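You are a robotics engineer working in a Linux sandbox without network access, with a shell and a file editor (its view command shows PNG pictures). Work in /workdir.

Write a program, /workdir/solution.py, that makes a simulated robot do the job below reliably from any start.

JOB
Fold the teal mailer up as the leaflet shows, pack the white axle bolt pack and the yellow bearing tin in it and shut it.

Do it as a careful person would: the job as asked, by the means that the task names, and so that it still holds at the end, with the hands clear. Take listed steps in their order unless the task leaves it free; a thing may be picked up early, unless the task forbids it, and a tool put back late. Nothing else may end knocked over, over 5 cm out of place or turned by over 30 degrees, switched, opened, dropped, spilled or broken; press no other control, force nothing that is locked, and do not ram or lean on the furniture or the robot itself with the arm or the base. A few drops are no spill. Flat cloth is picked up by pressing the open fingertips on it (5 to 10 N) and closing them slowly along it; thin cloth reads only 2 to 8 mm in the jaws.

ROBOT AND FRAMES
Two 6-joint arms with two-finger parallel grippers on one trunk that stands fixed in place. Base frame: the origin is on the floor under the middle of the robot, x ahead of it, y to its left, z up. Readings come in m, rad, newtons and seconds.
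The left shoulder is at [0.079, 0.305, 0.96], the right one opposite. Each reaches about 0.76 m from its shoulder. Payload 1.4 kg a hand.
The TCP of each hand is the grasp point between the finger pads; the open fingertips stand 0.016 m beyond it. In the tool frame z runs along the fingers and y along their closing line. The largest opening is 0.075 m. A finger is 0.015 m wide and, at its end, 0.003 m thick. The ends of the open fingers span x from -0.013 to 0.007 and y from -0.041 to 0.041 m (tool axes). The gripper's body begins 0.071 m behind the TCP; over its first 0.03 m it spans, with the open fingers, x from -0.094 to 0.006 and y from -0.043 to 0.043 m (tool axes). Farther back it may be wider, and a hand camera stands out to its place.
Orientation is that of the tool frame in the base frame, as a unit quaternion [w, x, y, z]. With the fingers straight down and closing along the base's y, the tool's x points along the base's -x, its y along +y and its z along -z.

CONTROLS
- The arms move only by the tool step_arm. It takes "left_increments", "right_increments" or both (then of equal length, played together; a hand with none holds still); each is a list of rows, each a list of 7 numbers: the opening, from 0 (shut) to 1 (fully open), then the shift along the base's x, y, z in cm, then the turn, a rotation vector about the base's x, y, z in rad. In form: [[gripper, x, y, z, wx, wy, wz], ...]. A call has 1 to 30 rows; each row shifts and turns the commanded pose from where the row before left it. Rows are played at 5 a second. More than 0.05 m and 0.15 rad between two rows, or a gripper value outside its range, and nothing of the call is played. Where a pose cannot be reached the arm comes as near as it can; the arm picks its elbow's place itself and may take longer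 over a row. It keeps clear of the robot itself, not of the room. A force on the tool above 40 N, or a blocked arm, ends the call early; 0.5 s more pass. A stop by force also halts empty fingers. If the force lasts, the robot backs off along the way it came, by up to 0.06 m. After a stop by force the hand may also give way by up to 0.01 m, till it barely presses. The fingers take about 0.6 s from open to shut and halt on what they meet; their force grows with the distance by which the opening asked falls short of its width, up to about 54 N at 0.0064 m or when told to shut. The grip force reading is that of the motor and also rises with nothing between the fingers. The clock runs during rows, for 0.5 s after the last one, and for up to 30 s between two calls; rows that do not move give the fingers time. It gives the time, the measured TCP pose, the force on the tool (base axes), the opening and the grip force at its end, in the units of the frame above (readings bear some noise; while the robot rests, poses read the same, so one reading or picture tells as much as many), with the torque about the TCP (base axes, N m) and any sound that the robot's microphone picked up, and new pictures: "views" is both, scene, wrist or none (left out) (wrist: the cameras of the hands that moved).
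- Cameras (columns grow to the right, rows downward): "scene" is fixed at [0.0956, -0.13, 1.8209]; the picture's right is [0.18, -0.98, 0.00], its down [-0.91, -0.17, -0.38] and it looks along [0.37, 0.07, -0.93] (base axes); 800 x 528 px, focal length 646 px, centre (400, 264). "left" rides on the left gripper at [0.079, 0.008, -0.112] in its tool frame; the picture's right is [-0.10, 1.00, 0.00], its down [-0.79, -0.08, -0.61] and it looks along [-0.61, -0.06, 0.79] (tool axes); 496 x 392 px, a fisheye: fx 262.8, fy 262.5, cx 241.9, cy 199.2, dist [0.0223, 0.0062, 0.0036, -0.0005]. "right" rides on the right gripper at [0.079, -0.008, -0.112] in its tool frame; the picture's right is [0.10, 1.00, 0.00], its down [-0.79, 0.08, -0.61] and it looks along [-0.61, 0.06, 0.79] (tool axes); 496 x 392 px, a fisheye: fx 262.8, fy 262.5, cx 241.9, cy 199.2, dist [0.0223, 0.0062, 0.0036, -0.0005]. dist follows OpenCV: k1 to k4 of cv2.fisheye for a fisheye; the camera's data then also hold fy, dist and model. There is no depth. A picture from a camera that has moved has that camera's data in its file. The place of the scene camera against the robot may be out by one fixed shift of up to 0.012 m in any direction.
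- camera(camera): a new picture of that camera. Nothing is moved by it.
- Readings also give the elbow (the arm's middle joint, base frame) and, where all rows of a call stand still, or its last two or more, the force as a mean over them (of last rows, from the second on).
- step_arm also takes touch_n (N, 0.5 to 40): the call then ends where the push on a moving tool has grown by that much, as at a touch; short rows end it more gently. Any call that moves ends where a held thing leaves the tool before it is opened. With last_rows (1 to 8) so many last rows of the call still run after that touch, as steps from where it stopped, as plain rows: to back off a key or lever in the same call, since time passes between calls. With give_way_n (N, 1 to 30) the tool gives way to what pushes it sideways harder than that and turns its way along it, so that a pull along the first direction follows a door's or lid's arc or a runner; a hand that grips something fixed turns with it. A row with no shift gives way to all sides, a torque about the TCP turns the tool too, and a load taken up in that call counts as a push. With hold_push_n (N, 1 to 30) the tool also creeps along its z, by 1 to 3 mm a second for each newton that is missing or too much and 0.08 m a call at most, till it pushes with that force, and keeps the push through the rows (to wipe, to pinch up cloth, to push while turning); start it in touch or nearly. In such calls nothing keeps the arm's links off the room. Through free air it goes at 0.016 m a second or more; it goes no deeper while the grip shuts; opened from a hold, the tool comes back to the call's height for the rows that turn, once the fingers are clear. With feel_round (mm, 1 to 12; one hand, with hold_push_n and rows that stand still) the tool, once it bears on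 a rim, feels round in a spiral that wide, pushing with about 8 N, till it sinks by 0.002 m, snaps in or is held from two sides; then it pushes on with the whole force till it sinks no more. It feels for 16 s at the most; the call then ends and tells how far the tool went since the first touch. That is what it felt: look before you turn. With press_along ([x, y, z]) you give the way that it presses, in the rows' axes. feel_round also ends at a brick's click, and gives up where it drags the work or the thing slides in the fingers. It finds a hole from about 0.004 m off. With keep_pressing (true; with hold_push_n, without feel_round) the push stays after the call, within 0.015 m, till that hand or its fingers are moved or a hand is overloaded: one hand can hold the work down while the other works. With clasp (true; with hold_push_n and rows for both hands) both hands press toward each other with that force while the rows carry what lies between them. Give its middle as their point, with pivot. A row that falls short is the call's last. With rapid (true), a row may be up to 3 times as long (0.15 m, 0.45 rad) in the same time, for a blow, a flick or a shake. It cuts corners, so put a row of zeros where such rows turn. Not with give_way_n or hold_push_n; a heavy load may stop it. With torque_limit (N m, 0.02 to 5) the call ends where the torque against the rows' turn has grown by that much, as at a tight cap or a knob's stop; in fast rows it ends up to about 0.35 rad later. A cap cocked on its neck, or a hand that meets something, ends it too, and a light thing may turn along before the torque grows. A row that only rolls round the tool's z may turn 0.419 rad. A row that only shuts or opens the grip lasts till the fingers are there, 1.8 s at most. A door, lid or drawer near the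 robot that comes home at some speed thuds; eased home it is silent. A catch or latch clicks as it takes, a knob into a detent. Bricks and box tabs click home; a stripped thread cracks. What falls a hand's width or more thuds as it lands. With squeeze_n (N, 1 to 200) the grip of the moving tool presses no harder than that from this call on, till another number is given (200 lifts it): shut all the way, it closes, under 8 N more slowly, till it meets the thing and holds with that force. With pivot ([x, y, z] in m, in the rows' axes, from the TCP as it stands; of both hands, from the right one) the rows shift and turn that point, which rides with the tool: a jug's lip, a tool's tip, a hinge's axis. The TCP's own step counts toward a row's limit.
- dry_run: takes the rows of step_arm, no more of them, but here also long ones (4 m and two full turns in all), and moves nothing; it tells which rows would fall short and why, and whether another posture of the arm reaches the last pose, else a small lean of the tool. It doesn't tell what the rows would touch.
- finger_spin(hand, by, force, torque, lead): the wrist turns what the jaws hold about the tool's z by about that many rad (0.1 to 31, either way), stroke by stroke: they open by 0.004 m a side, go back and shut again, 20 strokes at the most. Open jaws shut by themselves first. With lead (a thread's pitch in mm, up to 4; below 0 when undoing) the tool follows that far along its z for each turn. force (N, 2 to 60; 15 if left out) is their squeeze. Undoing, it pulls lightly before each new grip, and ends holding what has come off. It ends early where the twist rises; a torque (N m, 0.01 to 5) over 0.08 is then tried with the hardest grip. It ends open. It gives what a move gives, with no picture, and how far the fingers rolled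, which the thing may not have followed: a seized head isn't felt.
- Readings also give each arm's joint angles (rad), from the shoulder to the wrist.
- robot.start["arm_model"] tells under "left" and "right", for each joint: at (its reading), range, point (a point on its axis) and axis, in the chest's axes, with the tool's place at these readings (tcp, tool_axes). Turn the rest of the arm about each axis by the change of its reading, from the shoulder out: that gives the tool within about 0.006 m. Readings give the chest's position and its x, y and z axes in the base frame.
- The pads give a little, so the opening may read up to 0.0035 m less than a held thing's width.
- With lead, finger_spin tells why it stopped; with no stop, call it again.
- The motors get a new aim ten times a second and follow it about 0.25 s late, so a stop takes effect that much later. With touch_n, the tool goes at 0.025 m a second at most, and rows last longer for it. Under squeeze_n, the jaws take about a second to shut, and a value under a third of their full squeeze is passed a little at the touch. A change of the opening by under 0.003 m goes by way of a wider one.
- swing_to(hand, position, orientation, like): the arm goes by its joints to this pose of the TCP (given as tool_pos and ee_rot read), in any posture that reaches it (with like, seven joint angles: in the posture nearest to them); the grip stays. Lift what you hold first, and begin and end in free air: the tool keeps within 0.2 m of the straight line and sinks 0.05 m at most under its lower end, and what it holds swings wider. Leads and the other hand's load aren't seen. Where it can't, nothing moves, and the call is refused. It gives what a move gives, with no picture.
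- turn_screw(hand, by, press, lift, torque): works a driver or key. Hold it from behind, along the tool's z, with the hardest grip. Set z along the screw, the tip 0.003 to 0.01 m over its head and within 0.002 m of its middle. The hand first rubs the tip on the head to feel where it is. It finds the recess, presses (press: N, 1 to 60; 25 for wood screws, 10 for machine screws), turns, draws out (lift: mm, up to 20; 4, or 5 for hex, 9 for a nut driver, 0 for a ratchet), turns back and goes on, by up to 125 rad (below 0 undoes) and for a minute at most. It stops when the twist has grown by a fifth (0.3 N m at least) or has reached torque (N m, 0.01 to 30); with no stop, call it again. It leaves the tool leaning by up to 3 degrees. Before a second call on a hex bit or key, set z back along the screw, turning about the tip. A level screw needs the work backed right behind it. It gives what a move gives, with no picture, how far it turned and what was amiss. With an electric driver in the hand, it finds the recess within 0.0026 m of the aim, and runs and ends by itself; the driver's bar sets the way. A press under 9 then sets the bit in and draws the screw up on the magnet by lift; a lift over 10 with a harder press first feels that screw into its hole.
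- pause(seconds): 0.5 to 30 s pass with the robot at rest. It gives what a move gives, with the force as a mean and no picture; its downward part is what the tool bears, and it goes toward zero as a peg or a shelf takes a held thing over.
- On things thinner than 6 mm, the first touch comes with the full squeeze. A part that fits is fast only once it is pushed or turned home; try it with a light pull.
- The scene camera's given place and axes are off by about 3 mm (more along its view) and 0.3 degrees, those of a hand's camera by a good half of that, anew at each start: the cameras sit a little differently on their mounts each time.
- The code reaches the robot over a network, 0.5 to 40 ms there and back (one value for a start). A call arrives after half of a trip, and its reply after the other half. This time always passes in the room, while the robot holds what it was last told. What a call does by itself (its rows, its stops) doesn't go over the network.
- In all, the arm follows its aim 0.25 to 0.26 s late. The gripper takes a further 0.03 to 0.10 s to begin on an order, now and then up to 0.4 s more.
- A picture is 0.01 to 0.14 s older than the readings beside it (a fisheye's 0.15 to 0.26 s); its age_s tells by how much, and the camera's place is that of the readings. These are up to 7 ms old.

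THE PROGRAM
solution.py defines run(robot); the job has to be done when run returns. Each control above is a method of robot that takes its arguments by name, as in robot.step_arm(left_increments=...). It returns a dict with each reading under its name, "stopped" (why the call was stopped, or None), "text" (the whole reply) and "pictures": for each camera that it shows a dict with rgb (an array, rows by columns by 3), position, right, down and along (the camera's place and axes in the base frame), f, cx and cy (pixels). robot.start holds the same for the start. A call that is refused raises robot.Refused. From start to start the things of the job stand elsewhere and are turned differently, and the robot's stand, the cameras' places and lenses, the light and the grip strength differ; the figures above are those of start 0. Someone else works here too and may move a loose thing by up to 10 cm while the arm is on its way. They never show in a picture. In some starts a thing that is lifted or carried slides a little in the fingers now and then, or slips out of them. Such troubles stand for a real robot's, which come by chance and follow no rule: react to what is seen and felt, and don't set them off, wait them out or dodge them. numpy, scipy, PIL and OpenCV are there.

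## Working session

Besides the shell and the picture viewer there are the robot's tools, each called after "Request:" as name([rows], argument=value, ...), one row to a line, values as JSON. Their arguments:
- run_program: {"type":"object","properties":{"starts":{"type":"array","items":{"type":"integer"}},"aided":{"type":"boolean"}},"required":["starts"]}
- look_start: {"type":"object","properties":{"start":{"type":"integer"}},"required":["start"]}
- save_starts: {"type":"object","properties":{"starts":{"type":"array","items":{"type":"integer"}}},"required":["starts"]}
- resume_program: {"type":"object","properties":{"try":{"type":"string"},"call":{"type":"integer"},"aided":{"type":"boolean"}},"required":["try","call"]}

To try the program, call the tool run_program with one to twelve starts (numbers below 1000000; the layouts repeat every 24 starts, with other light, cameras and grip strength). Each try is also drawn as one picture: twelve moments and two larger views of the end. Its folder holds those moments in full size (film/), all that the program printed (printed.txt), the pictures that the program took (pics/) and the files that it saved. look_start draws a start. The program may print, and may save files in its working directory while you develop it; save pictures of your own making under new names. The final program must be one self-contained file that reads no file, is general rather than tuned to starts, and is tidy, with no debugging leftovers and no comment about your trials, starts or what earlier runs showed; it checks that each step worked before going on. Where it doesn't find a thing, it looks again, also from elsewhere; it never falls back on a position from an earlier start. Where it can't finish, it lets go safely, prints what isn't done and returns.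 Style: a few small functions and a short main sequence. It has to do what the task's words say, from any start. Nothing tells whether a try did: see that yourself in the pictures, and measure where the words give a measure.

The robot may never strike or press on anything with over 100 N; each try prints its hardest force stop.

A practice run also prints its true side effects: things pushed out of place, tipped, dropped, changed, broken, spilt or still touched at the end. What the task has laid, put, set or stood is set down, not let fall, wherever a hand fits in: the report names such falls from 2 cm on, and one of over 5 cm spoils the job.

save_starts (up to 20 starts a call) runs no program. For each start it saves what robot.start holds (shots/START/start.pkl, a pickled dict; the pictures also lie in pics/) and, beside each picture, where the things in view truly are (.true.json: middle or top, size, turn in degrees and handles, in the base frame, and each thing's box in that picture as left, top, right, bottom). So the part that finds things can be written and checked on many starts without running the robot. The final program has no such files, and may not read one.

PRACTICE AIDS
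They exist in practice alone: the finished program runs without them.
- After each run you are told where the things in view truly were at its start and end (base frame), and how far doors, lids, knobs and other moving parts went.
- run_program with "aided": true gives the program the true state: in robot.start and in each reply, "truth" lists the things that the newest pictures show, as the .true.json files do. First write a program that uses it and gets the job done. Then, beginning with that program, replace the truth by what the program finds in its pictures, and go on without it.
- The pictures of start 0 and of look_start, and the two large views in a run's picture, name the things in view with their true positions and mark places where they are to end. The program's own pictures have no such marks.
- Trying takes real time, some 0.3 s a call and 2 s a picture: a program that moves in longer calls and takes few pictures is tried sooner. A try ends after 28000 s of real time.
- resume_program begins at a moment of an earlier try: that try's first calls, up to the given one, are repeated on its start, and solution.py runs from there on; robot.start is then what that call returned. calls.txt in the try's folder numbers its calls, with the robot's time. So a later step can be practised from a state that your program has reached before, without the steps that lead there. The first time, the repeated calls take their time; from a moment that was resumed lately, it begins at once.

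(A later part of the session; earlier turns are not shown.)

View /workdir/pics/r0.png

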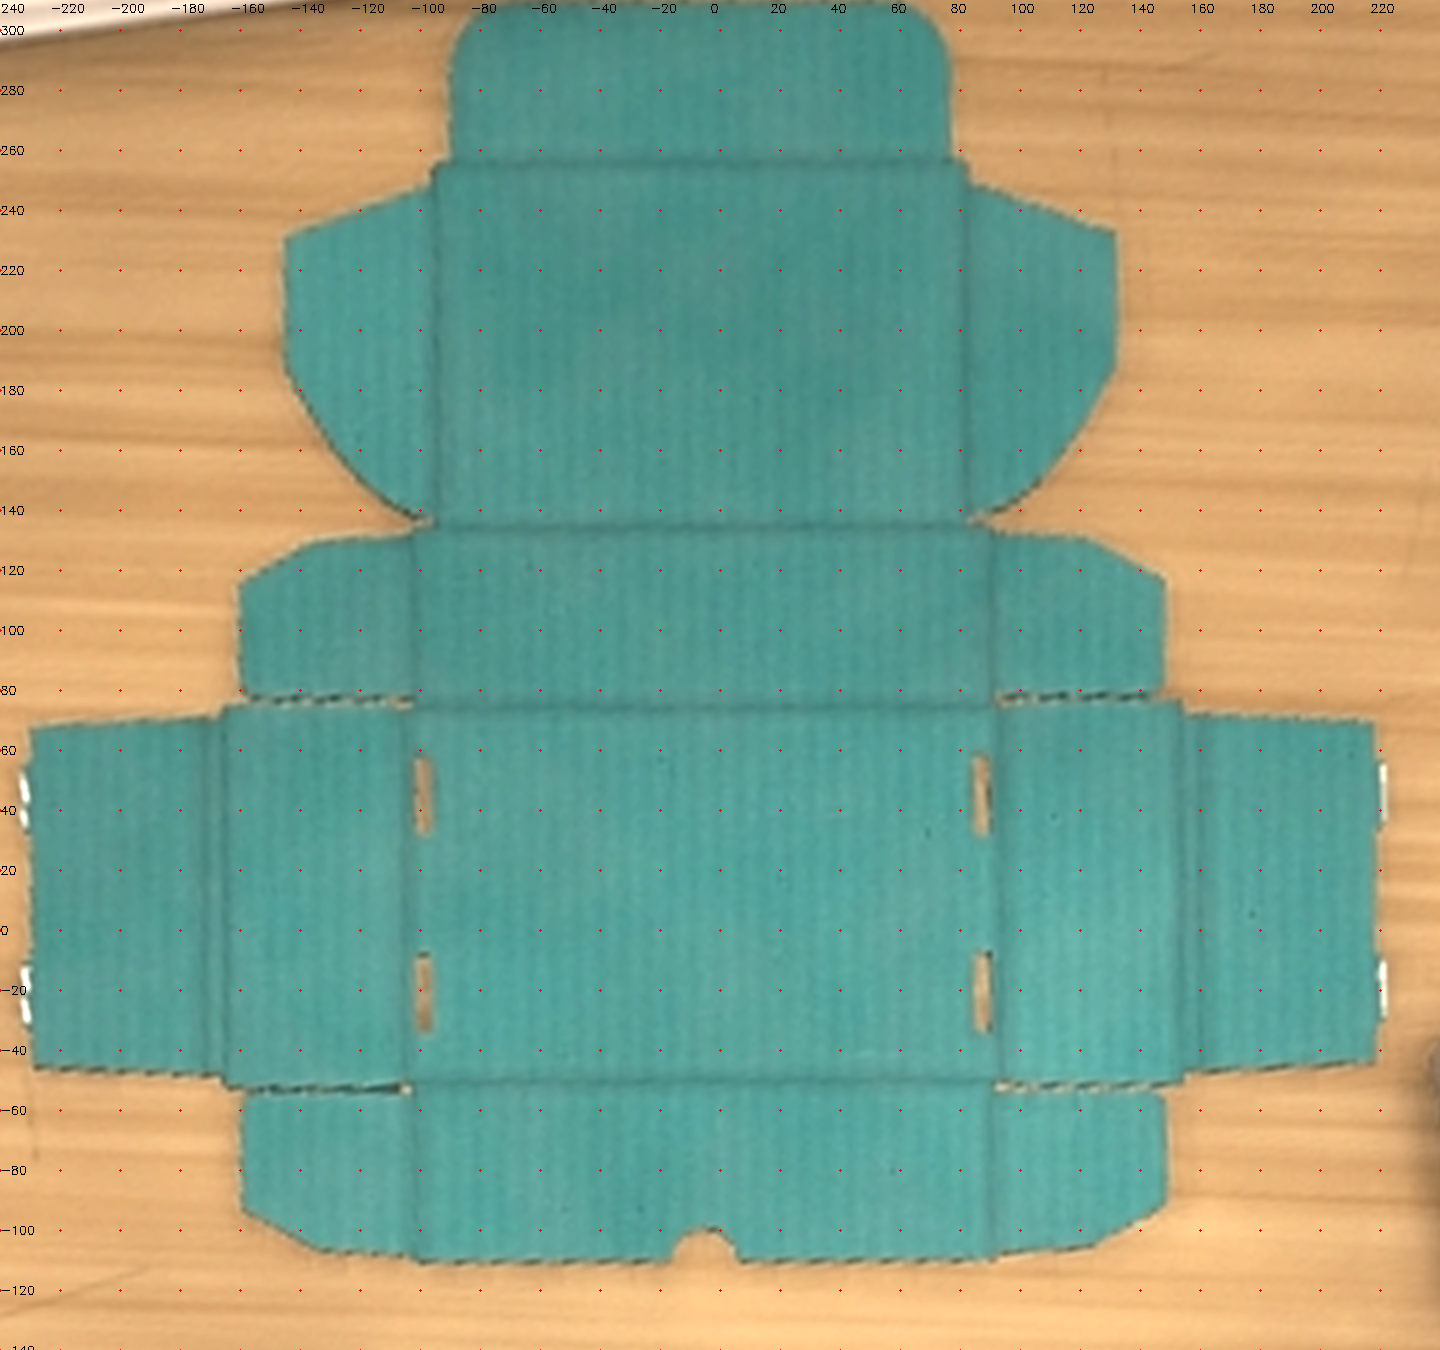

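```bash
cd /workdir
cat > dev/base0.py <<'E'
import json, pickle, time
import numpy as np, cv2
from scipy.spatial.transform import Rotation as Rot, Slerp

def quat_R(q): return Rot.from_quat([q[1],q[2],q[3],q[0]]).as_matrix()
def R_quat(R):
    q=Rot.from_matrix(R).as_quat(); return [float(q[3]),float(q[0]),float(q[1]),float(q[2])]
def unit(v): v=np.asarray(v,float); return v/np.linalg.norm(v)
def frame(z,x):
    z=unit(z); x=np.asarray(x,float); x=unit(x-z*(x@z)); return np.c_[x,np.cross(z,x),z]
DOWN=frame([0,0,-1],[-1,0,0])
def rot(axis,deg): return Rot.from_rotvec(unit(axis)*np.radians(deg)).as_matrix()
class Bot:
    def __init__(s,robot):
        s.r=robot; s.last=robot.start; s.log=[]
        s.p={h:np.array(s.last[h+'_tool_pos']) for h in('left','right')}
        s.R={h:quat_R(s.last[h+'_ee_rot']) for h in('left','right')}
        s.g={h:min(1,s.last[h+'_width']/.075) for h in('left','right')}
    def pos(s,h): return np.array(s.last[h+'_tool_pos'])
    def ori(s,h): return quat_R(s.last[h+'_ee_rot'])
    def rows(s,h,way,step,turn):
        p,R,g=s.p[h],s.R[h],s.g[h]; out=[]
        for w in way:
            p1=p if w[0] is None else np.array(w[0],float); R1=R if len(w)<2 or w[1] is None else w[1]; g1=g if len(w)<3 or w[2] is None else w[2]
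            rv=Rot.from_matrix(R1@R.T).as_rotvec()
            n=max(1,int(np.ceil(np.linalg.norm(p1-p)/step-1e-6)),int(np.ceil(np.linalg.norm(rv)/turn-1e-6)))
            for i in range(n): out.append([float(g1),*map(float,(p1-p)*100/n),*map(float,rv/n)])
            p,R,g=p1,R1,g1
        return out
    def go(s,left=None,right=None,step=.03,turn=.13,say=True,**kw):
        rows={h:s.rows(h,w,step,turn) for h,w in(('left',left),('right',right)) if w}
        n=max(map(len,rows.values()))
        for h in rows: rows[h]+=[[rows[h][-1][0],0,0,0,0,0,0]]*(n-len(rows[h]))
        for i in range(0,n,30):
            k=dict(kw)
            if i+30<n: k.pop('views',None)
            t=time.time()
            s.last=s.r.step_arm(**{h+'_increments':r[i:i+30] for h,r in rows.items()},**k)
            for h,r in rows.items():
                for q in r[i:i+30]:
                    s.p[h]=s.p[h]+np.array(q[1:4])/100; s.R[h]=Rot.from_rotvec(q[4:]).as_matrix()@s.R[h]; s.g[h]=q[0]
                if say: s.show(h)
            s.log.append(s.last)
            if s.last['stopped']:
                print('STOP',s.last['stopped'])
                for h in rows: s.p[h]=s.pos(h); s.R[h]=s.ori(h)
                break
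        extra=[l for l in s.last['text'].split('\n') if not l.startswith(('left_','right_','chest','time'))]
        if extra: print('  |',' | '.join(extra)[:600])
        return s.last
    def show(s,h):
        print(f"t={s.last['time']:.1f} {h[0]} cmd",s.p[h].round(4),'err mm',((s.pos(h)-s.p[h])*1000).round(1),'deg',np.degrees(Rot.from_matrix(s.ori(h)@s.R[h].T).as_rotvec()).round(1),'F',s.last[h+'_force'],'w',s.last[h+'_width'],'q',np.round(s.last[h+'_joint angles'],2).tolist())
    def cam(s,c):
        r=s.r.camera(camera=c); s.log.append(r); return r
    def truth(s,r=None):
        r=r or s.last
        t=r.get('truth') or []
        if isinstance(t,dict): t=t['things']
        print('   truth:',', '.join(f"{q['name'][12:]}={q['now']}" if 'now' in q else f"{q['name']} {q.get('centre')} {q.get('yaw')} tilt {q.get('tilt')}" for q in t if 'now' in q or q['name']=='teal mailer'))
    def save(s): pickle.dump(s.log,open('log.pkl','wb'))
E
cat > dev/e1.py <<'E'
def run(robot):
    b=Bot(robot)
    print(robot.start.keys()); print([a for a in dir(robot) if not a.startswith('__')])
    print(robot.start['truth'])
    for i in range(3): b.go(left=[(None,)],right=[(None,)])
    print(b.last['text'])
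    b.go(left=[([.30,.30,1.0],DOWN)],right=[([.42,-.15,.92],rot([0,1,0],-50)@DOWN,1)],views='both'); b.truth()
    b.go(right=[([.55,-.1,.92],rot([0,1,0],-100)@DOWN)],views='wrist')
    # right gripper looked at by the left camera
    b.go(right=[([.40,-.06,.95],DOWN,1)],left=[([.36,.10,1.02],frame([0,-1,-.1],[0,0,1]))],views='both')
    b.go(right=[(None,rot([0,0,1],-90)@DOWN,1)],views='both')
    b.go(right=[(None,None,0),(None,),(None,),(None,)],views='both')
    b.go(right=[(None,rot([0,0,1],60)@DOWN,0)],views='both')
    r=b.cam('scene'); print(r.keys(), r['text'])
    print(robot.dry_run(right_increments=[[1,50,0,0,0,0,0]])['text'])
    b.save()
E
cat dev/base0.py dev/e1.py > solution.py
```

```text
(no output)
```

Request:
run_program(starts=[0], aided=true)

```text
start 0: the program ran to its end; ended at 19 s after 11 calls; force stops 0; side effects: none; picture: runs/003_start0/film.png
truly, at the start (base frame, m): teal mailer middle [0.464, -0.208, 0.741], turned -88.0 degrees; white axle bolt pack middle [0.382, -0.481, 0.751], turned 13.0 degrees; teal mailer inside top [0.468, -0.208, 0.743], turned -88.0 degrees; yellow bearing tin middle [0.441, 0.241, 0.75], turned -148.0 degrees; teal mailer right front ear middle [0.38, -0.334, 0.741], turned to -0.0 degrees (shut 90.0, open 0.0); teal mailer right inner wall middle [0.472, -0.401, 0.741], turned to 0.0 degrees (shut 90.0, open 0.0); teal mailer right wall top middle [0.471, -0.369, 0.741], turned to 0.0 degrees (shut 90.0, open 0.0); teal mailer right outer wall middle [0.47, -0.336, 0.741], turned to 0.0 degrees (shut 90.0, open 0.0); paste pot middle [0.626, -0.535, 0.761], turned -100.0 degrees
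truly, at the end (base frame, m): teal mailer middle [0.464, -0.208, 0.741], turned -88.0 degrees; white axle bolt pack middle [0.382, -0.481, 0.751], turned 13.0 degrees; teal mailer inside top [0.468, -0.208, 0.743], turned -88.0 degrees; yellow bearing tin middle [0.441, 0.241, 0.75], turned -148.0 degrees; teal mailer left back ear middle [0.549, -0.082, 0.741], turned to 0.0 degrees (shut 90.0, open 0.0); teal mailer left outer wall middle [0.459, -0.08, 0.741], turned to 0.0 degrees (shut 90.0, open 0.0); teal mailer left wall top middle [0.458, -0.047, 0.741], turned to 0.0 degrees (shut 90.0, open 0.0); teal mailer left inner wall middle [0.457, -0.015, 0.741], turned to 0.0 degrees (shut 90.0, open 0.0); teal mailer back wall middle [0.556, -0.204, 0.741], turned to -0.0 degrees (shut 90.0, open 0.0); teal mailer left lid wing middle [0.642, -0.092, 0.741], turned to 0.0 degrees (shut 90.0, open 0.0); teal mailer left front ear middle [0.37, -0.089, 0.741], turned to -0.0 degrees (shut 90.0, open 0.0); teal mailer lid middle [0.645, -0.201, 0.741], turned to -0.0 degrees (shut 90.0, open 0.0); teal mailer front wall middle [0.374, -0.211, 0.741], turned to 0.0 degrees (shut 90.0, open 0.0); teal mailer right back ear middle [0.559, -0.326, 0.741], turned to 0.0 degrees (shut 90.0, open 0.0); teal mailer tuck flap middle [0.73, -0.197, 0.741], turned to -0.0 degrees (shut 90.0, open 0.0); teal mailer right outer wall middle [0.47, -0.336, 0.741], turned to 0.0 degrees (shut 90.0, open 0.0)
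truly, parts that move: teal mailer right front ear turns from 90 (shut) to 0 (open) degrees: -0 at the start, -0 to -0 on the way, -0 at the end; teal mailer right inner wall turns from 90 (shut) to 0 (open) degrees: 0 at the start, 0 to 0 on the way, 0 at the end; teal mailer right wall top turns from 90 (shut) to 0 (open) degrees: 0 at the start, 0 to 0 on the way, 0 at the end; teal mailer right outer wall turns from 90 (shut) to 0 (open) degrees: 0 at the start, 0 to 0 on the way, 0 at the end; teal mailer front wall turns from 90 (shut) to 0 (open) degrees: 0 at the start, 0 to 0 on the way, 0 at the end; teal mailer left front ear turns from 90 (shut) to 0 (open) degrees: -0 at the start, -0 to -0 on the way, -0 at the end; teal mailer left outer wall turns from 90 (shut) to 0 (open) degrees: 0 at the start, 0 to 0 on the way, 0 at the end; teal mailer left wall top turns from 90 (shut) to 0 (open) degrees: 0 at the start, 0 to 0 on the way, 0 at the end
 [-3.4, -3.2, -0.5] w 0.0748 q [0.52, 0.0, 0.0, 2.26, 0.09, 1.96, 0.36]
  | left joints allow a turn about the tool's z of: [2.094, -2.094] | right joints allow a turn about the tool's z of: [1.745, -2.443]
   truth: teal mailer [0.464, -0.208, 0.741] -88.0 tilt 0, front wall=0.0, left front ear=-0.0, left outer wall=0.0, left wall top=0.0, back wall=-0.0, left inner wall=0.0, left back ear=0.0, right front ear=-0.0, right outer wall=0.0, right wall top=0.0, right back ear=0.0, lid=-0.0
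t=8.2 r cmd [ 0.55 -0.1   0.92] err mm [-7.1 -3.   2.4] deg [ 0.1  2.7 -0.6] F [-1.1, 0.2, 3.2] w 0.0748 q [0.56, 0.7, 0.0, 2.24, -1.52, 2.14, -0.08]
  | right hand out of reach, approached as far as the arm can: row 7 (row 7: joint 4 at its end (1 is at the shoulder); short by 0.006 m and 0.035 rad) | right joints allow a turn about the tool's z of: [0.175, -1.222]
t=9.3 l cmd [0.36 0.1  1.02] err mm [-53.4 169.2 -19. ] deg [ 55.3 -55.3 -61.2] F [-1.4, -1.2, -1.5] w 0.075 q [-0.02, 0.21, 0.0, 1.57, 1.52, 1.39, 0.15]
t=9.3 r cmd [ 0.4  -0.06  0.95] err mm [111.4 -33.7 -29.3] deg [ -0.4 -75.9   0.2] F [0.6, -0.2, -2.1] w 0.0748 q [0.6, 0.38, 0.0, 2.22, -0.74, 2.16, 0.16]
  | left hand out of reach, approached as far as the arm can: row 3 (row 3: joint 4 at its end (1 is at the shoulder); short by 0.007 m and 0.07 rad) | left joints allow a turn about the tool's z of: [1.745, -1.571] | right joints allow a turn about the tool's z of: [1.92, -2.269]
t=11.7 r cmd [ 0.4  -0.06  0.95] err mm [114.2 -34.2 -21.5] deg [-72.  -25.9  32. ] F [-3.1, -7.6, 0.4] w 0.0748 q [0.73, 1.03, 0.0, 0.82, 1.5, 2.88, 1.8]
  | right hand out of reach, approached as far as the arm can: row 8 (row 8: joint 4 at its end (1 is at the shoulder); short by 0.002 m and 0.07 rad) | right joints allow a turn about the tool's z of: [0.175, -0.175]
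t=13.6 r cmd [ 0.4  -0.06  0.95] err mm [113.9 -34.2 -24.7] deg [-72.5 -25.2  32.6] F [0.8, 2.6, 0.2] w 0.0 q [0.73, 1.05, 0.0, 0.8, 1.52, 2.88, 1.8]
  | right joints allow a turn about the tool's z of: [0.175, -0.175]
t=18.8 r cmd [ 0.4  -0.06  0.95] err mm [113.  -34.2 -23.2] deg [ 75.4 -14.2  32.6] F [-6.1, 2.6, 0.2] w 0.0 q [0.12, 0.96, 0.0, 0.96, 1.34, 0.26, -1.68]
  | right joints allow a turn about the tool's z of: [0.873, -0.349]
dict_keys(['stopped', 'text', 'taken', 'truth', 'pictures']) taken
right hand would fall short: row 1 (row 1: joint 4 at its end (1 is at the shoulder); short by 0.47 m and 0.0 rad; no clear posture reaches the last pose from here)
```

```bash
cd /workdir; ls -R . | grep -v shots | grep -v 000_ | head -120 | tr '\n' ' '
```

```text
.: NOTES.md dev pics runs solution.py start0  ./dev: base0.py e1.py rect.py  ./pics: m0.png m1.png m2.png m3.png r0.png z0.png  ./runs: 003_start0  ./runs/003_start0: calls.txt film film.png log.pkl pics printed.txt solution.py  ./runs/003_start0/film: 00_0s.png 01_6s.png 02_6s.png 03_9s.png 04_12s.png 05_12s.png 06_14s.png 07_14s.png 08_19s.png 09_19s.png 10_19s.png 11_19s.png  ./runs/003_start0/pics: 004_left.json 004_left.png 004_right.json 004_right.png 004_scene.json 004_scene.png 005_right.json 005_right.png 006_left.json 006_left.png 006_right.json 006_right.png 006_scene.json 006_scene.png 007_right.json 007_right.png 007_scene.json 007_scene.png 008_right.json 008_right.png 008_scene.json 008_scene.png 009_right.json 009_right.png 009_scene.json 009_scene.png 010_scene.json 010_scene.png  0 1 10 11 12 13 14 15 16 17 18 19 2 20 21 22 23 3 4 5 6 7 8 9  pics start.pkl   pics start.pkl   pics start.pkl   pics start.pkl   pics start.pkl 
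```

```bash
cd /workdir/runs/003_start0; cut -c1-700 printed.txt | head -48; cat calls.txt | cut -c1-200
```

```text
dict_keys(['stopped', 'text', 'time', 'left_tool_pos', 'left_ee_rot', 'left_force', 'left_moment', 'left_width', 'left_gripper_force', 'left_joint angles', 'left_elbow', 'right_tool_pos', 'right_ee_rot', 'right_force', 'right_moment', 'right_width', 'right_gripper_force', 'right_joint angles', 'right_elbow', 'chest position', 'chest axes', 'truth', 'pictures', 'arm_model'])
['Refused', '_answer', '_n', 'start']
[{'name': 'teal mailer', 'centre': [0.464, -0.208, 0.741], 'size': [0.196, 0.123, 0.003], 'yaw': -88.0, 'tilt': 0, 'foot_top_z': [0.74, 0.743]}, {'name': 'white axle bolt pack', 'centre': [0.382, -0.481, 0.751], 'size': [0.09, 0.044, 0.022], 'yaw': 13.0, 'tilt': 0, 'foot_top_z': [0.74, 0.762]}, {'name': 'teal mailer inside', 'top': [0.468, -0.208, 0.743], 'size': [0.152, 0.096], 'yaw': -88.0}, {'name': 'yellow bearing tin', 'centre': [0.441, 0.241, 0.75], 'size': [0.055, 0.055, 0.021], 'yaw': -148.0, 'tilt': 0, 'foot_top_z': [0.74, 0.761]}, {'name': 'teal mailer right front ear', 'centre': [0.38, -0.334, 0.741], 'handles': [[0.384, -0.356, 0.741]], 'moves': 'turns', 'axis': [-1.0, -0.04, 0.0
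t=0.8 l cmd [0.3075 0.3795 0.9501] err mm [ 0.  -0.1  0. ] deg [0. 0. 0.] F [-0.3, -0.1, -0.1] w 0.075 q [-0.26, 0.12, 0.0, 1.82, 1.21, 1.58, -0.26]
t=0.8 r cmd [ 0.2279 -0.6068  0.9526] err mm [0.1 0.  0. ] deg [-0.1  0.   0. ] F [-0.6, 0.2, 0.6] w 0.0748 q [-0.96, 0.38, 0.0, 1.48, 1.27, 1.58, -0.96]
  | left joints allow a turn about the tool's z of: [1.745, -2.443] | right joints allow a turn about the tool's z of: [3.142, -1.047]
t=1.5 l cmd [0.3075 0.3795 0.9501] err mm [ 0.  -0.1  0. ] deg [0. 0. 0.] F [0.7, -0.4, 0.5] w 0.075 q [-0.26, 0.12, 0.0, 1.82, 1.21, 1.58, -0.26]
t=1.5 r cmd [ 0.2279 -0.6068  0.9526] err mm [0.1 0.  0. ] deg [-0.1  0.   0. ] F [-0.2, -0.2, -0.7] w 0.0748 q [-0.96, 0.38, 0.0, 1.48, 1.27, 1.58, -0.96]
  | left joints allow a turn about the tool's z of: [1.745, -2.443] | right joints allow a turn about the tool's z of: [3.142, -1.047]
t=2.2 l cmd [0.3075 0.3795 0.9501] err mm [ 0.  -0.1  0. ] deg [0. 0. 0.] F [0.9, -0.1, 0.7] w 0.075 q [-0.26, 0.12, 0.0, 1.82, 1.21, 1.58, -0.26]
t=2.2 r cmd [ 0.2279 -0.6068  0.9526] err mm [0.1 0.  0. ] deg [-0.1  0.   0. ] F [-0.4, -0.4, -0.4] w 0.0748 q [-0.96, 0.38, 0.0, 1.48, 1.27, 1.58, -0.96]
  | left joints allow a turn about the tool's z of: [1.745, -2.443] | right joints allow a turn about the tool's z of: [3.142, -1.047]
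time: 2.2
left_tool_pos: [0.3075, 0.3794, 0.9501]
left_ee_rot: [-0.002, -0.001, 1.0, 0.005]
left_force: [0.9, -0.1, 0.7]
left_mean force: [-0.21, 0.02, -0.17]
left_moment: [0.0, 0.01, 0.0]
left_width: 0.075
left_gripper_force: 0.0
left_joint angles: [-0.26, 0.122, 0.0, 1.815, 1.206, 1.583, -0.258]
left_elbow: [0.1127, 0.3153, 1.2229]
right_tool_pos: [0.228, -0.6068, 0.9526]
right_ee_rot: [-0.002, 0.001, 1.0, -0.007]
right_force: [-0.4, -0.4, -0.4]
right_mean force: [-0.05, -0.07, 0.18]
right_moment: [0.0, 0.01, -0.01]
right_width: 0.0748
right_gripper_force: 0.0
right_joint angles: [-0.962, 0.384, 0.0, 1.475, 1.274, 1.581, -0.96]
right_elbow: [0.1295, -0.3998, 1.2044]
left joints allow a turn about the tool's z of: [1.745, -2.443]
right joints allow a turn about the tool's z of: [3.142, -1.047]
chest position: [0.0, -0.0001, 0.9601]
chest axes: [[1.0, 0.0, 0.0], [0.0, 1.0, 0.0], [0.0, 0.0, 1.0]]
t=6.2 l cmd [0.3 0.3 1. ] err mm [-1.2  1.3 -2.5] deg [ 0.1  0.3 -0. ] F [0.1, 1.7, -0.7] w 0.075 q [-0.0, 0.05, 0.0, 1.71, 1.39, 1.57, -0.0]
t=6.2 r cmd [ 0.42 -0.15  0.92] err mm [-1.8 -1.5 -0.2] deg [-0.   0.6 -0.3] F [-3.4, -3.2, -0.5] w 0.0748 q [0.52, 0.0, 0.0, 2.26, 0.09, 1.96, 0.36]
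  | left joints allow a turn about the tool's z of: [2.094, -2.094] | right joints allow a turn about the tool's z of: [1.745, -2.443]
   truth: teal mailer [0.464, -0.208, 0.741] -88.0 tilt 0, front wall=0.0, left front ear=-0.0, left outer wall=0.0, left wall top=0.0, back wall=-0.0, left inner wall=0.0, left back ear=0.0, right front ear=-0.0, right outer wall=0.0, right wall top=0.0, right back ear=0.0, lid=-0.0
t=8.2 r cmd [ 0.55 -0.1   0.92] err mm [-7.1 -3.   2.4] deg [ 0.1  2.7 -0.6] F [-1.1, 0.2, 3.2] w 0.0748 q [0.56, 0.7, 0.0, 2.24, -1.52, 2.14, -0.08]
  | right hand out of reach, approached as far as the arm can: row 7 (row 7: joint 4 at its end (1 is at the shoulder); short by 0.006 m and 0.035 rad) | right joints allow a turn about the tool's z of: [0.175, -1.222]
t=9.3 l cmd [0.36 0.1  1.02] err mm [-53.4 169.2 -19. ] deg [ 55.3 -55.3 -61.2] F [-1.4, -1.2, -1.5] w 0.075 q [-0.02, 0.21, 0.0, 1.57, 1.52, 1.39, 0.15]
t=9.3 r cmd [ 0.4  -0.06  0.95] err mm [111.4 -33.7 -29.3] deg [ -0.4 -75.9   0.2] F [0.6, -0.2, -2.1] w 0.0748 q [0.6, 0.38, 0.0, 2.22, -0.74, 2.16, 0.16]
  | left hand out of reach, approached as far as the arm can: row 3 (row 3: joint 4 at its end (1 is at the shoulder); short by 0.007 m and 0.07 rad) | left joints allow a turn about the tool's z of: [1.745, -1.571] | right joints allow a turn about the tool's z of: [1.92, -2.269]
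t=11.7 r cmd [ 0.4  -0.06  0.95] err mm [114.2 -34.2 -21.5] deg [-72.  -25.9  32. ] F [-3.1, -7.6, 0.4] w 0.0748 q [0.73, 1.03, 0.0, 0.82, 1.5, 2.88, 1.8]
  | right hand out of reach, approached as far as the arm can: row 8 (row 8: joint 4 at its end (1 is at the shoulder); short by 0.002 m and 0.07 rad) | right joints allow a turn about the tool's z of: [0.175, -0.175]
t=13.6 r cmd [ 0.4  -0.06  0.95] err mm [113.9 -34.2 -24.7] deg [-72.5 -25.2  32.6] F [0.8, 2.6, 0.2] w 0.0 q [0.73, 1.05, 0.0, 0.8, 1.52, 2.88, 1.8]
  | right joints allow a turn about the tool's z of: [0.175, -0.175]
1 0.8 s step_arm
2 1.5 s step_arm
3 2.2 s step_arm
4 6.2 s step_arm
5 8.2 s step_arm
6 9.3 s step_arm
7 11.7 s step_arm
8 13.6 s step_arm
9 18.8 s step_arm
10 18.9 s camera
11 18.9 s dry_run
```

View /workdir/runs/003_start0/film.png

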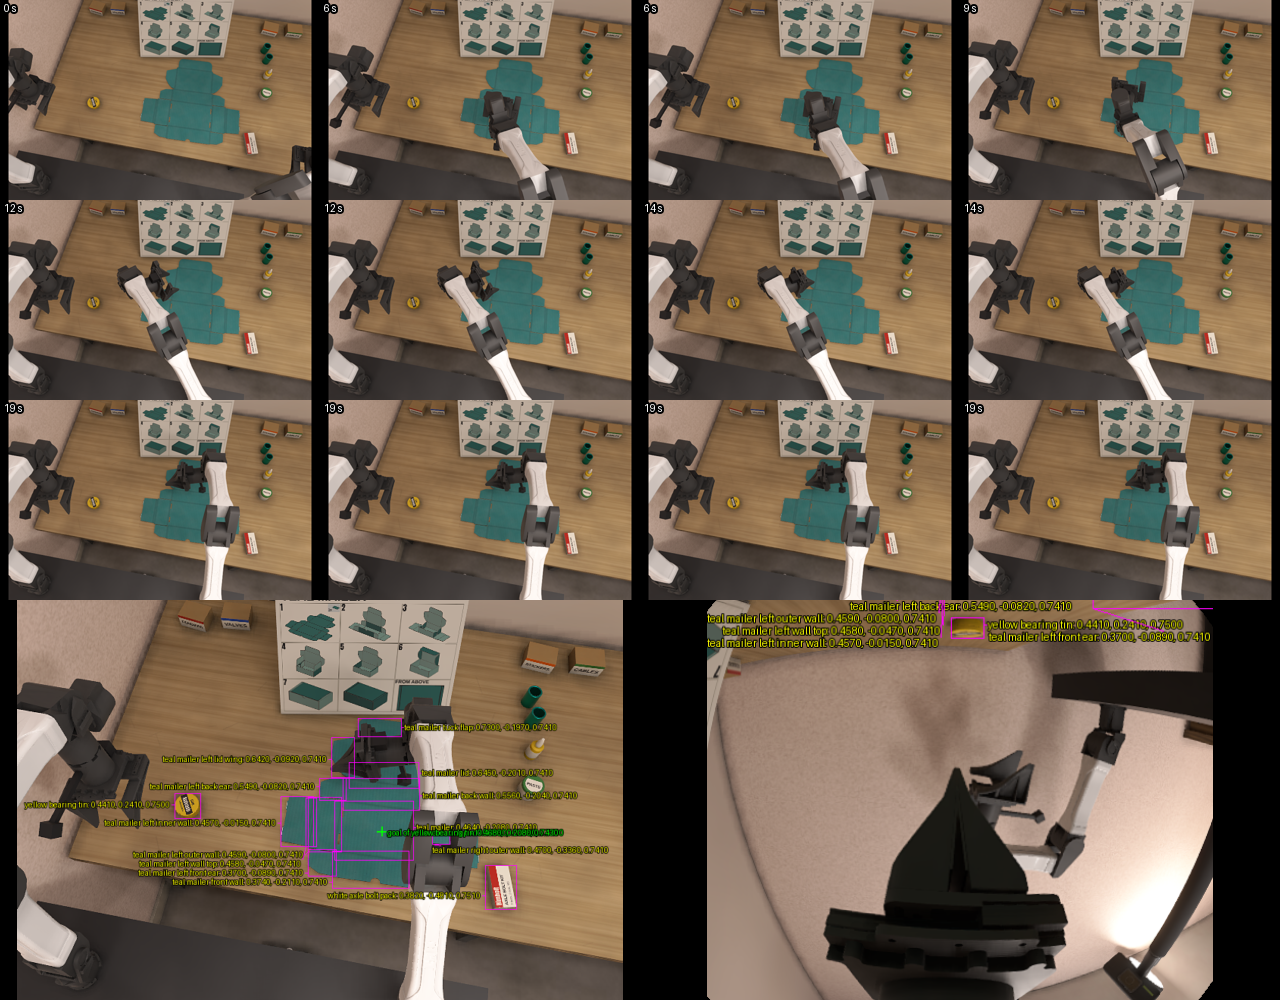

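```bash
cd /workdir; cat > dev/mont.py <<'E'
import sys,glob,cv2,numpy as np,os
# usage: mont.py out cols scale files...
out,cols,sc=sys.argv[1],int(sys.argv[2]),float(sys.argv[3]);fs=sys.argv[4:]
ims=[]
for f in fs:
    im=cv2.imread(f); im=cv2.resize(im,None,fx=sc,fy=sc,interpolation=cv2.INTER_CUBIC if sc>1 else cv2.INTER_AREA)
    im=(255*(im/255.)**.7).astype(np.uint8)
    cv2.putText(im,os.path.basename(f)[:-4],(4,14),0,.5,(0,255,255),1); ims.append(im)
h=max(i.shape[0] for i in ims);w=max(i.shape[1] for i in ims)
W=np.zeros((h*((len(ims)+cols-1)//cols),w*cols,3),np.uint8)
for k,i in enumerate(ims): W[k//cols*h:k//cols*h+i.shape[0],k%cols*w:k%cols*w+i.shape[1]]=i
cv2.imwrite(out,W)
E
P=runs/003_start0/pics; python3 dev/mont.py pics/a.png 2 1.5 $P/004_right.png $P/005_right.png $P/006_left.png $P/008_right.png
```

```text
(no output)
```

View /workdir/pics/a.png

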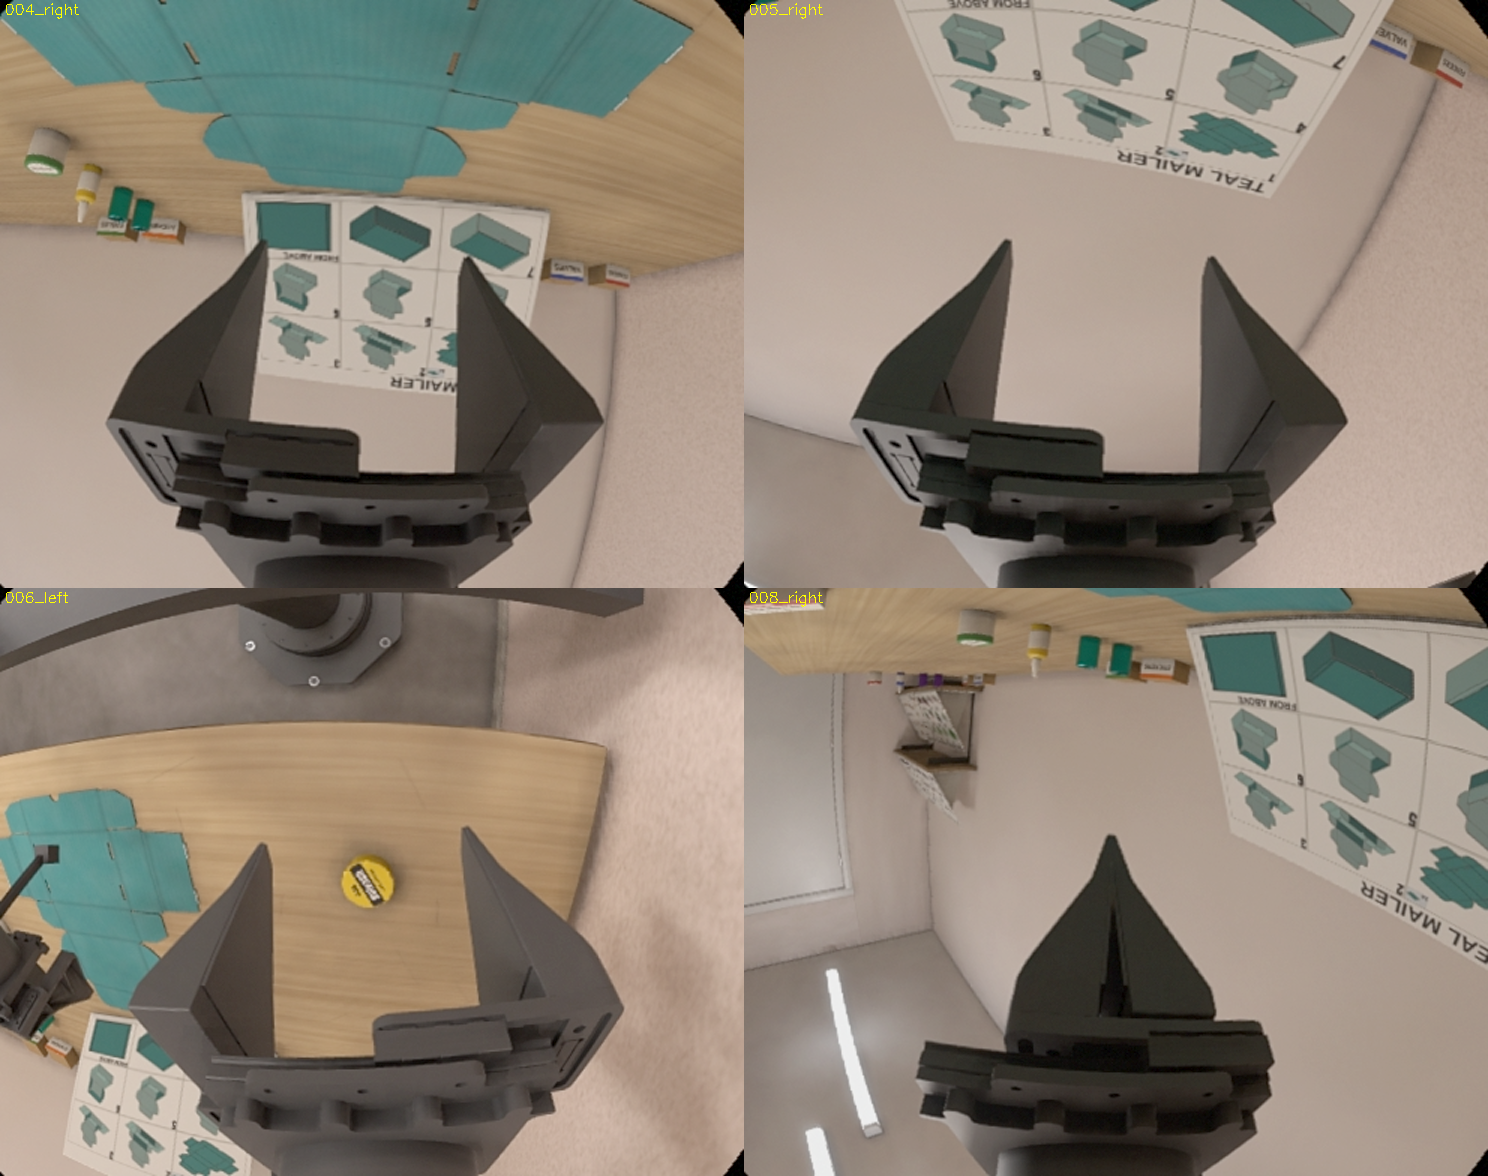

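```bash
cd /workdir; cat > dev/kin0.py <<'E'
LO=np.array([-2.58,-1.53,.035,-1.535,.035,-2.059]); HI=np.array([3.01,2.059,3.05,1.535,3.106,2.059])
def ik(h,p,R):
    """returns joints as read, and the points shoulder, elbow, wrist pitch, wrist"""
    sg=1 if h=='left' else -1
    W=p-.166*R[:,2]-.0445*R[:,0]
    B=np.array([.06,.3*sg,.96]); a=np.arctan2(W[1]-B[1],W[0]-B[0])
    e=np.array([np.cos(a),np.sin(a),0]); n=np.array([-e[1],e[0],0]); Z=np.array([0,0,1.])
    z=R[:,2]; s5=np.arcsin(np.clip(z@n,-1,1)); d=unit(z-n*(z@n))
    J=W-.074*d; S=B+.02*e; r,hh=(J-S)@e,(J-S)[2]; D=np.hypot(r,hh); L1,L2=.264,.2522
    if D>L1+L2-1e-4: return None
    up=np.arctan2(hh,r)+np.arccos(np.clip((L1*L1+D*D-L2*L2)/(2*L1*D),-1,1))
    E=S+L1*(np.cos(up)*e+np.sin(up)*Z); fo=np.arctan2((J-E)[2],(J-E)@e); pd=np.arctan2(d[2],d@e)
    q2=np.pi/2-up; q3=np.pi-(up-fo)+.2405; q4=(fo-pd+np.pi)%(2*np.pi)-np.pi-.2405
    x0=np.cross(n,d); y0=np.cross(z,x0)
    q6=np.arctan2(R[:,0]@y0,R[:,0]@x0)
    return np.array([-sg*a,q2,q3,q4,np.pi/2+s5,sg*-q6]),(S,E,J,W)
def margin(h,p,R):
    r=ik(h,np.asarray(p,float),R)
    return -9 if r is None else min((r[0]-LO).min(),(HI-r[0]).min())
E
cat > dev/t.py <<'E'
exec(open('dev/base0.py').read());exec(open('dev/kin0.py').read())
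for r in pickle.load(open('runs/003_start0/log.pkl','rb'))[2:9]:
    for h in('left','right'):
        q=ik(h,np.array(r[h+'_tool_pos']),quat_R(r[h+'_ee_rot']))
        print(h,q[0].round(2),np.delete(r[h+'_joint angles'],2).round(2),(q[1][1]-r[h+'_elbow']).round(3))
E
python3 dev/t.py
```

```text
left [-0.26  0.12  1.81  1.2   1.58 -0.26] [-0.26  0.12  1.82  1.21  1.58 -0.26] [-0.002 -0.002 -0.001]
right [-0.96  0.39  2.15  1.27  1.56 -0.96] [-0.96  0.38  1.48  1.27  1.58 -0.96] [-0.001  0.002  0.   ]
left [-0.    0.05  1.91  1.39  1.57 -0.  ] [-0.    0.05  1.71  1.39  1.57 -0.  ] [-0.002 -0.002 -0.004]
right [0.52 0.   1.36 0.09 1.18 0.36] [0.52 0.   2.26 0.09 1.96 0.36] [-0.002 -0.002  0.001]
left [-0.    0.05  1.91  1.39  1.57 -0.  ] [-0.    0.05  1.71  1.39  1.57 -0.  ] [-0.002 -0.002 -0.004]
right [ 0.57  0.7   1.38 -1.52  1.   -0.08] [ 0.56  0.7   2.24 -1.52  2.14 -0.08] [ 0.001  0.    -0.001]
left [-0.02  0.21  2.06  1.53  1.39  0.15] [-0.02  0.21  1.57  1.52  1.39  0.15] [0.002 0.    0.002]
right [ 0.6   0.38  1.4  -0.73  0.99  0.16] [ 0.6   0.38  2.22 -0.74  2.16  0.16] [-0.002 -0.004  0.002]
left [-0.02  0.21  2.06  1.53  1.39  0.15] [-0.02  0.21  1.56  1.53  1.39  0.15] [0.002 0.    0.002]
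right [0.73 1.03 2.8  1.49 0.26 1.8 ] [0.73 1.03 0.82 1.5  2.88 1.8 ] [-0.     0.003 -0.002]
left [-0.02  0.21  2.06  1.52  1.39  0.15] [-0.02  0.21  1.56  1.53  1.39  0.15] [ 0.001  0.    -0.002]
right [0.73 1.05 2.83 1.53 0.26 1.81] [0.73 1.05 0.8  1.52 2.88 1.8 ] [0.002 0.001 0.   ]
left [-0.02  0.21  2.06  1.52  1.39  0.15] [-0.02  0.21  1.56  1.53  1.39  0.15] [ 0.001  0.    -0.002]
right [ 0.12  0.96  2.66  1.33  2.89 -1.68] [ 0.12  0.96  0.96  1.34  0.26 -1.68] [0.003 0.002 0.001]
```

```bash
cd /workdir; sed -i 's/q3=np.pi-(up-fo)+.2405/q3=(up-fo)+.2405/; s/np.pi\/2+s5,/np.pi\/2+sg*s5,/' dev/kin0.py
cat > dev/t.py <<'E'
exec(open('dev/base0.py').read());exec(open('dev/kin0.py').read())
for x in ([0,0,1],[0,0,-1],[-1,0,0],[1,0,0]):
    for z in([0,-1,0],[.5,-1,0],[0,-1,-.5]):
        r=ik('left',np.array([.42,.0,.85]),frame(z,x)); print(x,z,r and r[0].round(2))
E
python3 dev/t.py
python3 - <<'E'
s=open('/workdir/dev/base0.py').read()
s=s.replace("""                for q in r[i:i+30]:""","""                rr=r[i:i+30]; m=re.search(r'out of reach[^\\n]*?row (\\d+)',s.last['text'])
                if m: rr=rr[:int(m.group(1))]
                for q in rr:""").replace("import json,","import re, json,").replace("if not l.startswith(('left_','right_','chest','time'))","if not l.startswith(('left_','right_','chest','time')) and 'joints allow' not in l")
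s=s.replace("            if s.last['stopped']:","            if m: break\n            if s.last['stopped']:")
s=s.replace("            for i in range(n): out.append","            if margin(h,p1,R1)<0: print('LIMIT',h,p1,ik(h,p1,R1))\n            for i in range(n): out.append")
open('/workdir/dev/base0.py','w').write(s)
E
cat > dev/e2.py <<'E'
def run(robot):
    b=Bot(robot)
    b.go(left=[([.36,.25,.88],DOWN)],right=[([.40,-.16,.86],DOWN,1)])
    b.go(left=[([.40,.05,.87],frame([.1,-1,0],[-1,0,0]))])
    b.go(left=[([.46,-.085,.90],frame([.1,-1,0],[-1,0,0]))],views='wrist')
    b.go(right=[(None,None,0),(None,),(None,),(None,)]); b.cam('left')
    b.go(right=[([.40,-.18,.86],rot([0,0,1],90)@DOWN)]); b.cam('left')
    b.go(right=[(None,None,1),(None,),(None,),(None,)]); b.cam('left')
    b.go(left=[([.46,-.0,.95],frame([.1,-1,0],[-1,0,0]))],right=[([.40,-.18,.86],DOWN)]); b.cam('left')
    b.save()
E
cat dev/base0.py dev/kin0.py dev/e2.py > solution.py
```

```text
[0, 0, 1] [0, -1, 0] [ 0.36  1.21  2.   -1.64  0.36 -3.14]
[0, 0, 1] [0.5, -1, 0] [ 0.49  1.19  2.25 -1.87  0.95 -3.14]
[0, 0, 1] [0, -1, -0.5] [ 0.35  0.75  2.04 -0.24  0.57  2.26]
[0, 0, -1] [0, -1, 0] [ 0.36  0.87  2.15 -1.45  0.36 -0.  ]
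[0, 0, -1] [0.5, -1, 0] [ 0.49  0.8   2.42 -1.65  0.95 -0.  ]
[0, 0, -1] [0, -1, -0.5] [ 0.44  0.55  1.97 -0.09  0.63 -0.75]
[-1, 0, 0] [0, -1, 0] [ 0.32  1.09  1.89 -1.41  0.32  1.57]
[-1, 0, 0] [0.5, -1, 0] [ 0.38  1.01  2.24 -1.68  0.85  1.57]
[-1, 0, 0] [0, -1, -0.5] [ 0.36  0.75  1.78 -0.01  0.58  0.7 ]
[1, 0, 0] [0, -1, 0] [ 0.4   1.01  2.27 -1.71  0.4  -1.57]
[1, 0, 0] [0.5, -1, 0] [ 0.61  1.    2.44 -1.88  1.07 -1.57]
[1, 0, 0] [0, -1, -0.5] [ 0.45  0.54  2.23 -0.34  0.63 -2.32]
```

Request:
run_program(starts=[4])

```text
start 4: the program ran to its end; ended at 16 s after 11 calls; force stops 0; side effects: none; picture: runs/004_start4/film.png
truly, at the start (base frame, m): teal mailer middle [0.408, -0.007, 0.741], turned -87.0 degrees; white axle bolt pack middle [0.44, -0.298, 0.751], turned -17.0 degrees; teal mailer inside top [0.412, -0.006, 0.743], turned -87.0 degrees; yellow bearing tin middle [0.468, 0.393, 0.75], turned 156.0 degrees; teal mailer right front ear middle [0.325, -0.133, 0.741], turned to -0.0 degrees (shut 90.0, open 0.0); teal mailer left inner wall middle [0.398, 0.186, 0.741], turned to 0.0 degrees (shut 90.0, open 0.0); teal mailer front wall middle [0.318, -0.011, 0.741], turned to 0.0 degrees (shut 90.0, open 0.0); teal mailer left wall top middle [0.4, 0.154, 0.741], turned to 0.0 degrees (shut 90.0, open 0.0); teal mailer left front ear middle [0.313, 0.111, 0.741], turned to -0.0 degrees (shut 90.0, open 0.0); teal mailer left outer wall middle [0.402, 0.121, 0.741], turned to 0.0 degrees (shut 90.0, open 0.0); teal mailer right outer wall middle [0.415, -0.134, 0.741], turned to 0.0 degrees (shut 90.0, open 0.0); teal mailer right wall top middle [0.417, -0.167, 0.741], turned to 0.0 degrees (shut 90.0, open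 0.0); teal mailer right inner wall middle [0.418, -0.199, 0.741], turned to 0.0 degrees (shut 90.0, open 0.0); teal mailer left back ear middle [0.492, 0.12, 0.741], turned to 0.0 degrees (shut 90.0, open 0.0); teal mailer right back ear middle [0.504, -0.124, 0.741], turned to 0.0 degrees (shut 90.0, open 0.0); teal mailer back wall middle [0.499, -0.002, 0.741], turned to -0.0 degrees (shut 90.0, open 0.0)
truly, at the end (base frame, m): teal mailer middle [0.408, -0.007, 0.741], turned -87.0 degrees; white axle bolt pack middle [0.44, -0.298, 0.751], turned -17.0 degrees; teal mailer inside top [0.412, -0.006, 0.743], turned -87.0 degrees; yellow bearing tin middle [0.468, 0.393, 0.75], turned 156.0 degrees; teal mailer right wall top middle [0.417, -0.167, 0.741], turned to 0.0 degrees (shut 90.0, open 0.0); teal mailer right inner wall middle [0.418, -0.199, 0.741], turned to 0.0 degrees (shut 90.0, open 0.0); teal mailer right outer wall middle [0.415, -0.134, 0.741], turned to 0.0 degrees (shut 90.0, open 0.0); teal mailer right front ear middle [0.325, -0.133, 0.741], turned to -0.0 degrees (shut 90.0, open 0.0); teal mailer right back ear middle [0.504, -0.124, 0.741], turned to 0.0 degrees (shut 90.0, open 0.0); teal mailer back wall middle [0.499, -0.002, 0.741], turned to -0.0 degrees (shut 90.0, open 0.0); teal mailer front wall middle [0.318, -0.011, 0.741], turned to 0.0 degrees (shut 90.0, open 0.0); teal mailer lid middle [0.589, 0.003, 0.741], turned to -0.0 degrees (shut 90.0, open 0.0); teal mailer right lid wing middle [0.596, -0.106, 0.741], turned to 0.0 degrees (shut 90.0, open 0.0); teal mailer left back ear middle [0.492, 0.12, 0.741], turned to 0.0 degrees (shut 90.0, open 0.0); teal mailer left outer wall middle [0.402, 0.121, 0.741], turned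 to 0.0 degrees (shut 90.0, open 0.0); teal mailer left lid wing middle [0.584, 0.112, 0.741], turned to 0.0 degrees (shut 90.0, open 0.0)
truly, parts that move: teal mailer right front ear turns from 90 (shut) to 0 (open) degrees: -0 at the start, -0 to -0 on the way, -0 at the end; teal mailer left inner wall turns from 90 (shut) to 0 (open) degrees: 0 at the start, 0 to 0 on the way, 0 at the end; teal mailer front wall turns from 90 (shut) to 0 (open) degrees: 0 at the start, 0 to 0 on the way, 0 at the end; teal mailer left wall top turns from 90 (shut) to 0 (open) degrees: 0 at the start, 0 to 0 on the way, 0 at the end; teal mailer left front ear turns from 90 (shut) to 0 (open) degrees: -0 at the start, -0 to -0 on the way, -0 at the end; teal mailer left outer wall turns from 90 (shut) to 0 (open) degrees: 0 at the start, 0 to 0 on the way, 0 at the end; teal mailer right outer wall turns from 90 (shut) to 0 (open) degrees: 0 at the start, 0 to 0 on the way, 0 at the end; teal mailer right wall top turns from 90 (shut) to 0 (open) degrees: 0 at the start, 0 to 0 on the way, 0 at the end
t=1.6 l cmd [0.36 0.25 0.88] err mm [ 1.7 -0.7  4. ] deg [ 0.1 -0.2 -0. ] F [-0.2, -0.6, 0.8] w 0.075 q [0.15, 0.35, 0.0, 1.8, 0.99, 1.57, 0.15]
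t=1.6 r cmd [ 0.4  -0.16  0.86] err mm [-2.2 -0.1  2.4] deg [-0.2  0.2 -0.2] F [2.7, 1.8, -0.1] w 0.075 q [0.35, 0.59, 0.0, 1.53, 1.03, 1.57, 0.35]
LIMIT left [0.4  0.05 0.87] (array([ 0.21522295,  0.95241605,  2.15940976, -1.54102948,  0.3148916 ,
        1.57079633]), (array([0.07953858, 0.2957287 , 0.96      ]), array([0.28968777, 0.24978823, 1.11304506]), array([0.35546881, 0.23540792, 0.87      ]), array([0.42776154, 0.21960409, 0.87      ])))
t=4.7 l cmd [0.4  0.05 0.87] err mm [2.1 0.8 0.4] deg [0.3 0.  0.3] F [-1.6, 0.2, 2.3] w 0.075 q [0.21, 0.94, 0.0, 2.16, -1.52, 0.32, 1.56]
t=6.5 l cmd [ 0.46  -0.085  0.9  ] err mm [-0.7  4.9 -0.6] deg [ 0.2  0.1 -0.3] F [-3.5, 3.3, 1.3] w 0.075 q [0.46, 1.02, 0.0, 1.69, -1.13, 0.55, 1.57]
t=8.2 r cmd [ 0.4  -0.16  0.86] err mm [-0.6 -2.2  2.1] deg [-0.3  0.  -0.5] F [-0.8, 0.2, 0.1] w 0.0 q [0.35, 0.59, 0.0, 1.53, 1.02, 1.57, 0.35]
t=11.4 r cmd [ 0.4  -0.18  0.86] err mm [ 0.4 -0.2 -1.1] deg [-0.2  0.3 -0.6] F [5.0, 2.5, -0.3] w 0.0 q [0.45, 0.49, 0.0, 1.7, 0.96, 1.57, -1.11]
t=13.2 r cmd [ 0.4  -0.18  0.86] err mm [-0.   0.1 -1.6] deg [-0.1  0.4 -0.4] F [0.4, 0.5, -0.8] w 0.0749 q [0.45, 0.49, 0.0, 1.7, 0.96, 1.57, -1.12]
t=16.3 l cmd [0.46 0.   0.95] err mm [ 0.  -0.8 -1.2] deg [ 0.3 -0.4  0. ] F [1.7, -0.8, -1.4] w 0.075 q [0.3, 0.8, 0.0, 1.88, -1.1, 0.4, 1.56]
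t=16.3 r cmd [ 0.4  -0.18  0.86] err mm [-0.6  1.2 -0.9] deg [0.2 0.1 0.3] F [1.7, 0.4, 0.1] w 0.0749 q [0.3, 0.58, 0.0, 1.57, 1.0, 1.57, 0.3]
```

```bash
cd /workdir; P=runs/004_start4/pics; ls $P; python3 dev/mont.py pics/a.png 2 1.5 $P/006_left.png $P/009_left.png $P/010_left.png $P/012_left.png 2>/dev/null || python3 dev/mont.py pics/a.png 2 1.5 $(ls $P/*left.png | tail -4)
```

```text
000_left.json
000_left.png
000_right.json
000_right.png
000_scene.json
000_scene.png
003_left.json
003_left.png
006_left.json
006_left.png
008_left.json
008_left.png
011_left.json
011_left.png
013_left.json
013_left.png
```

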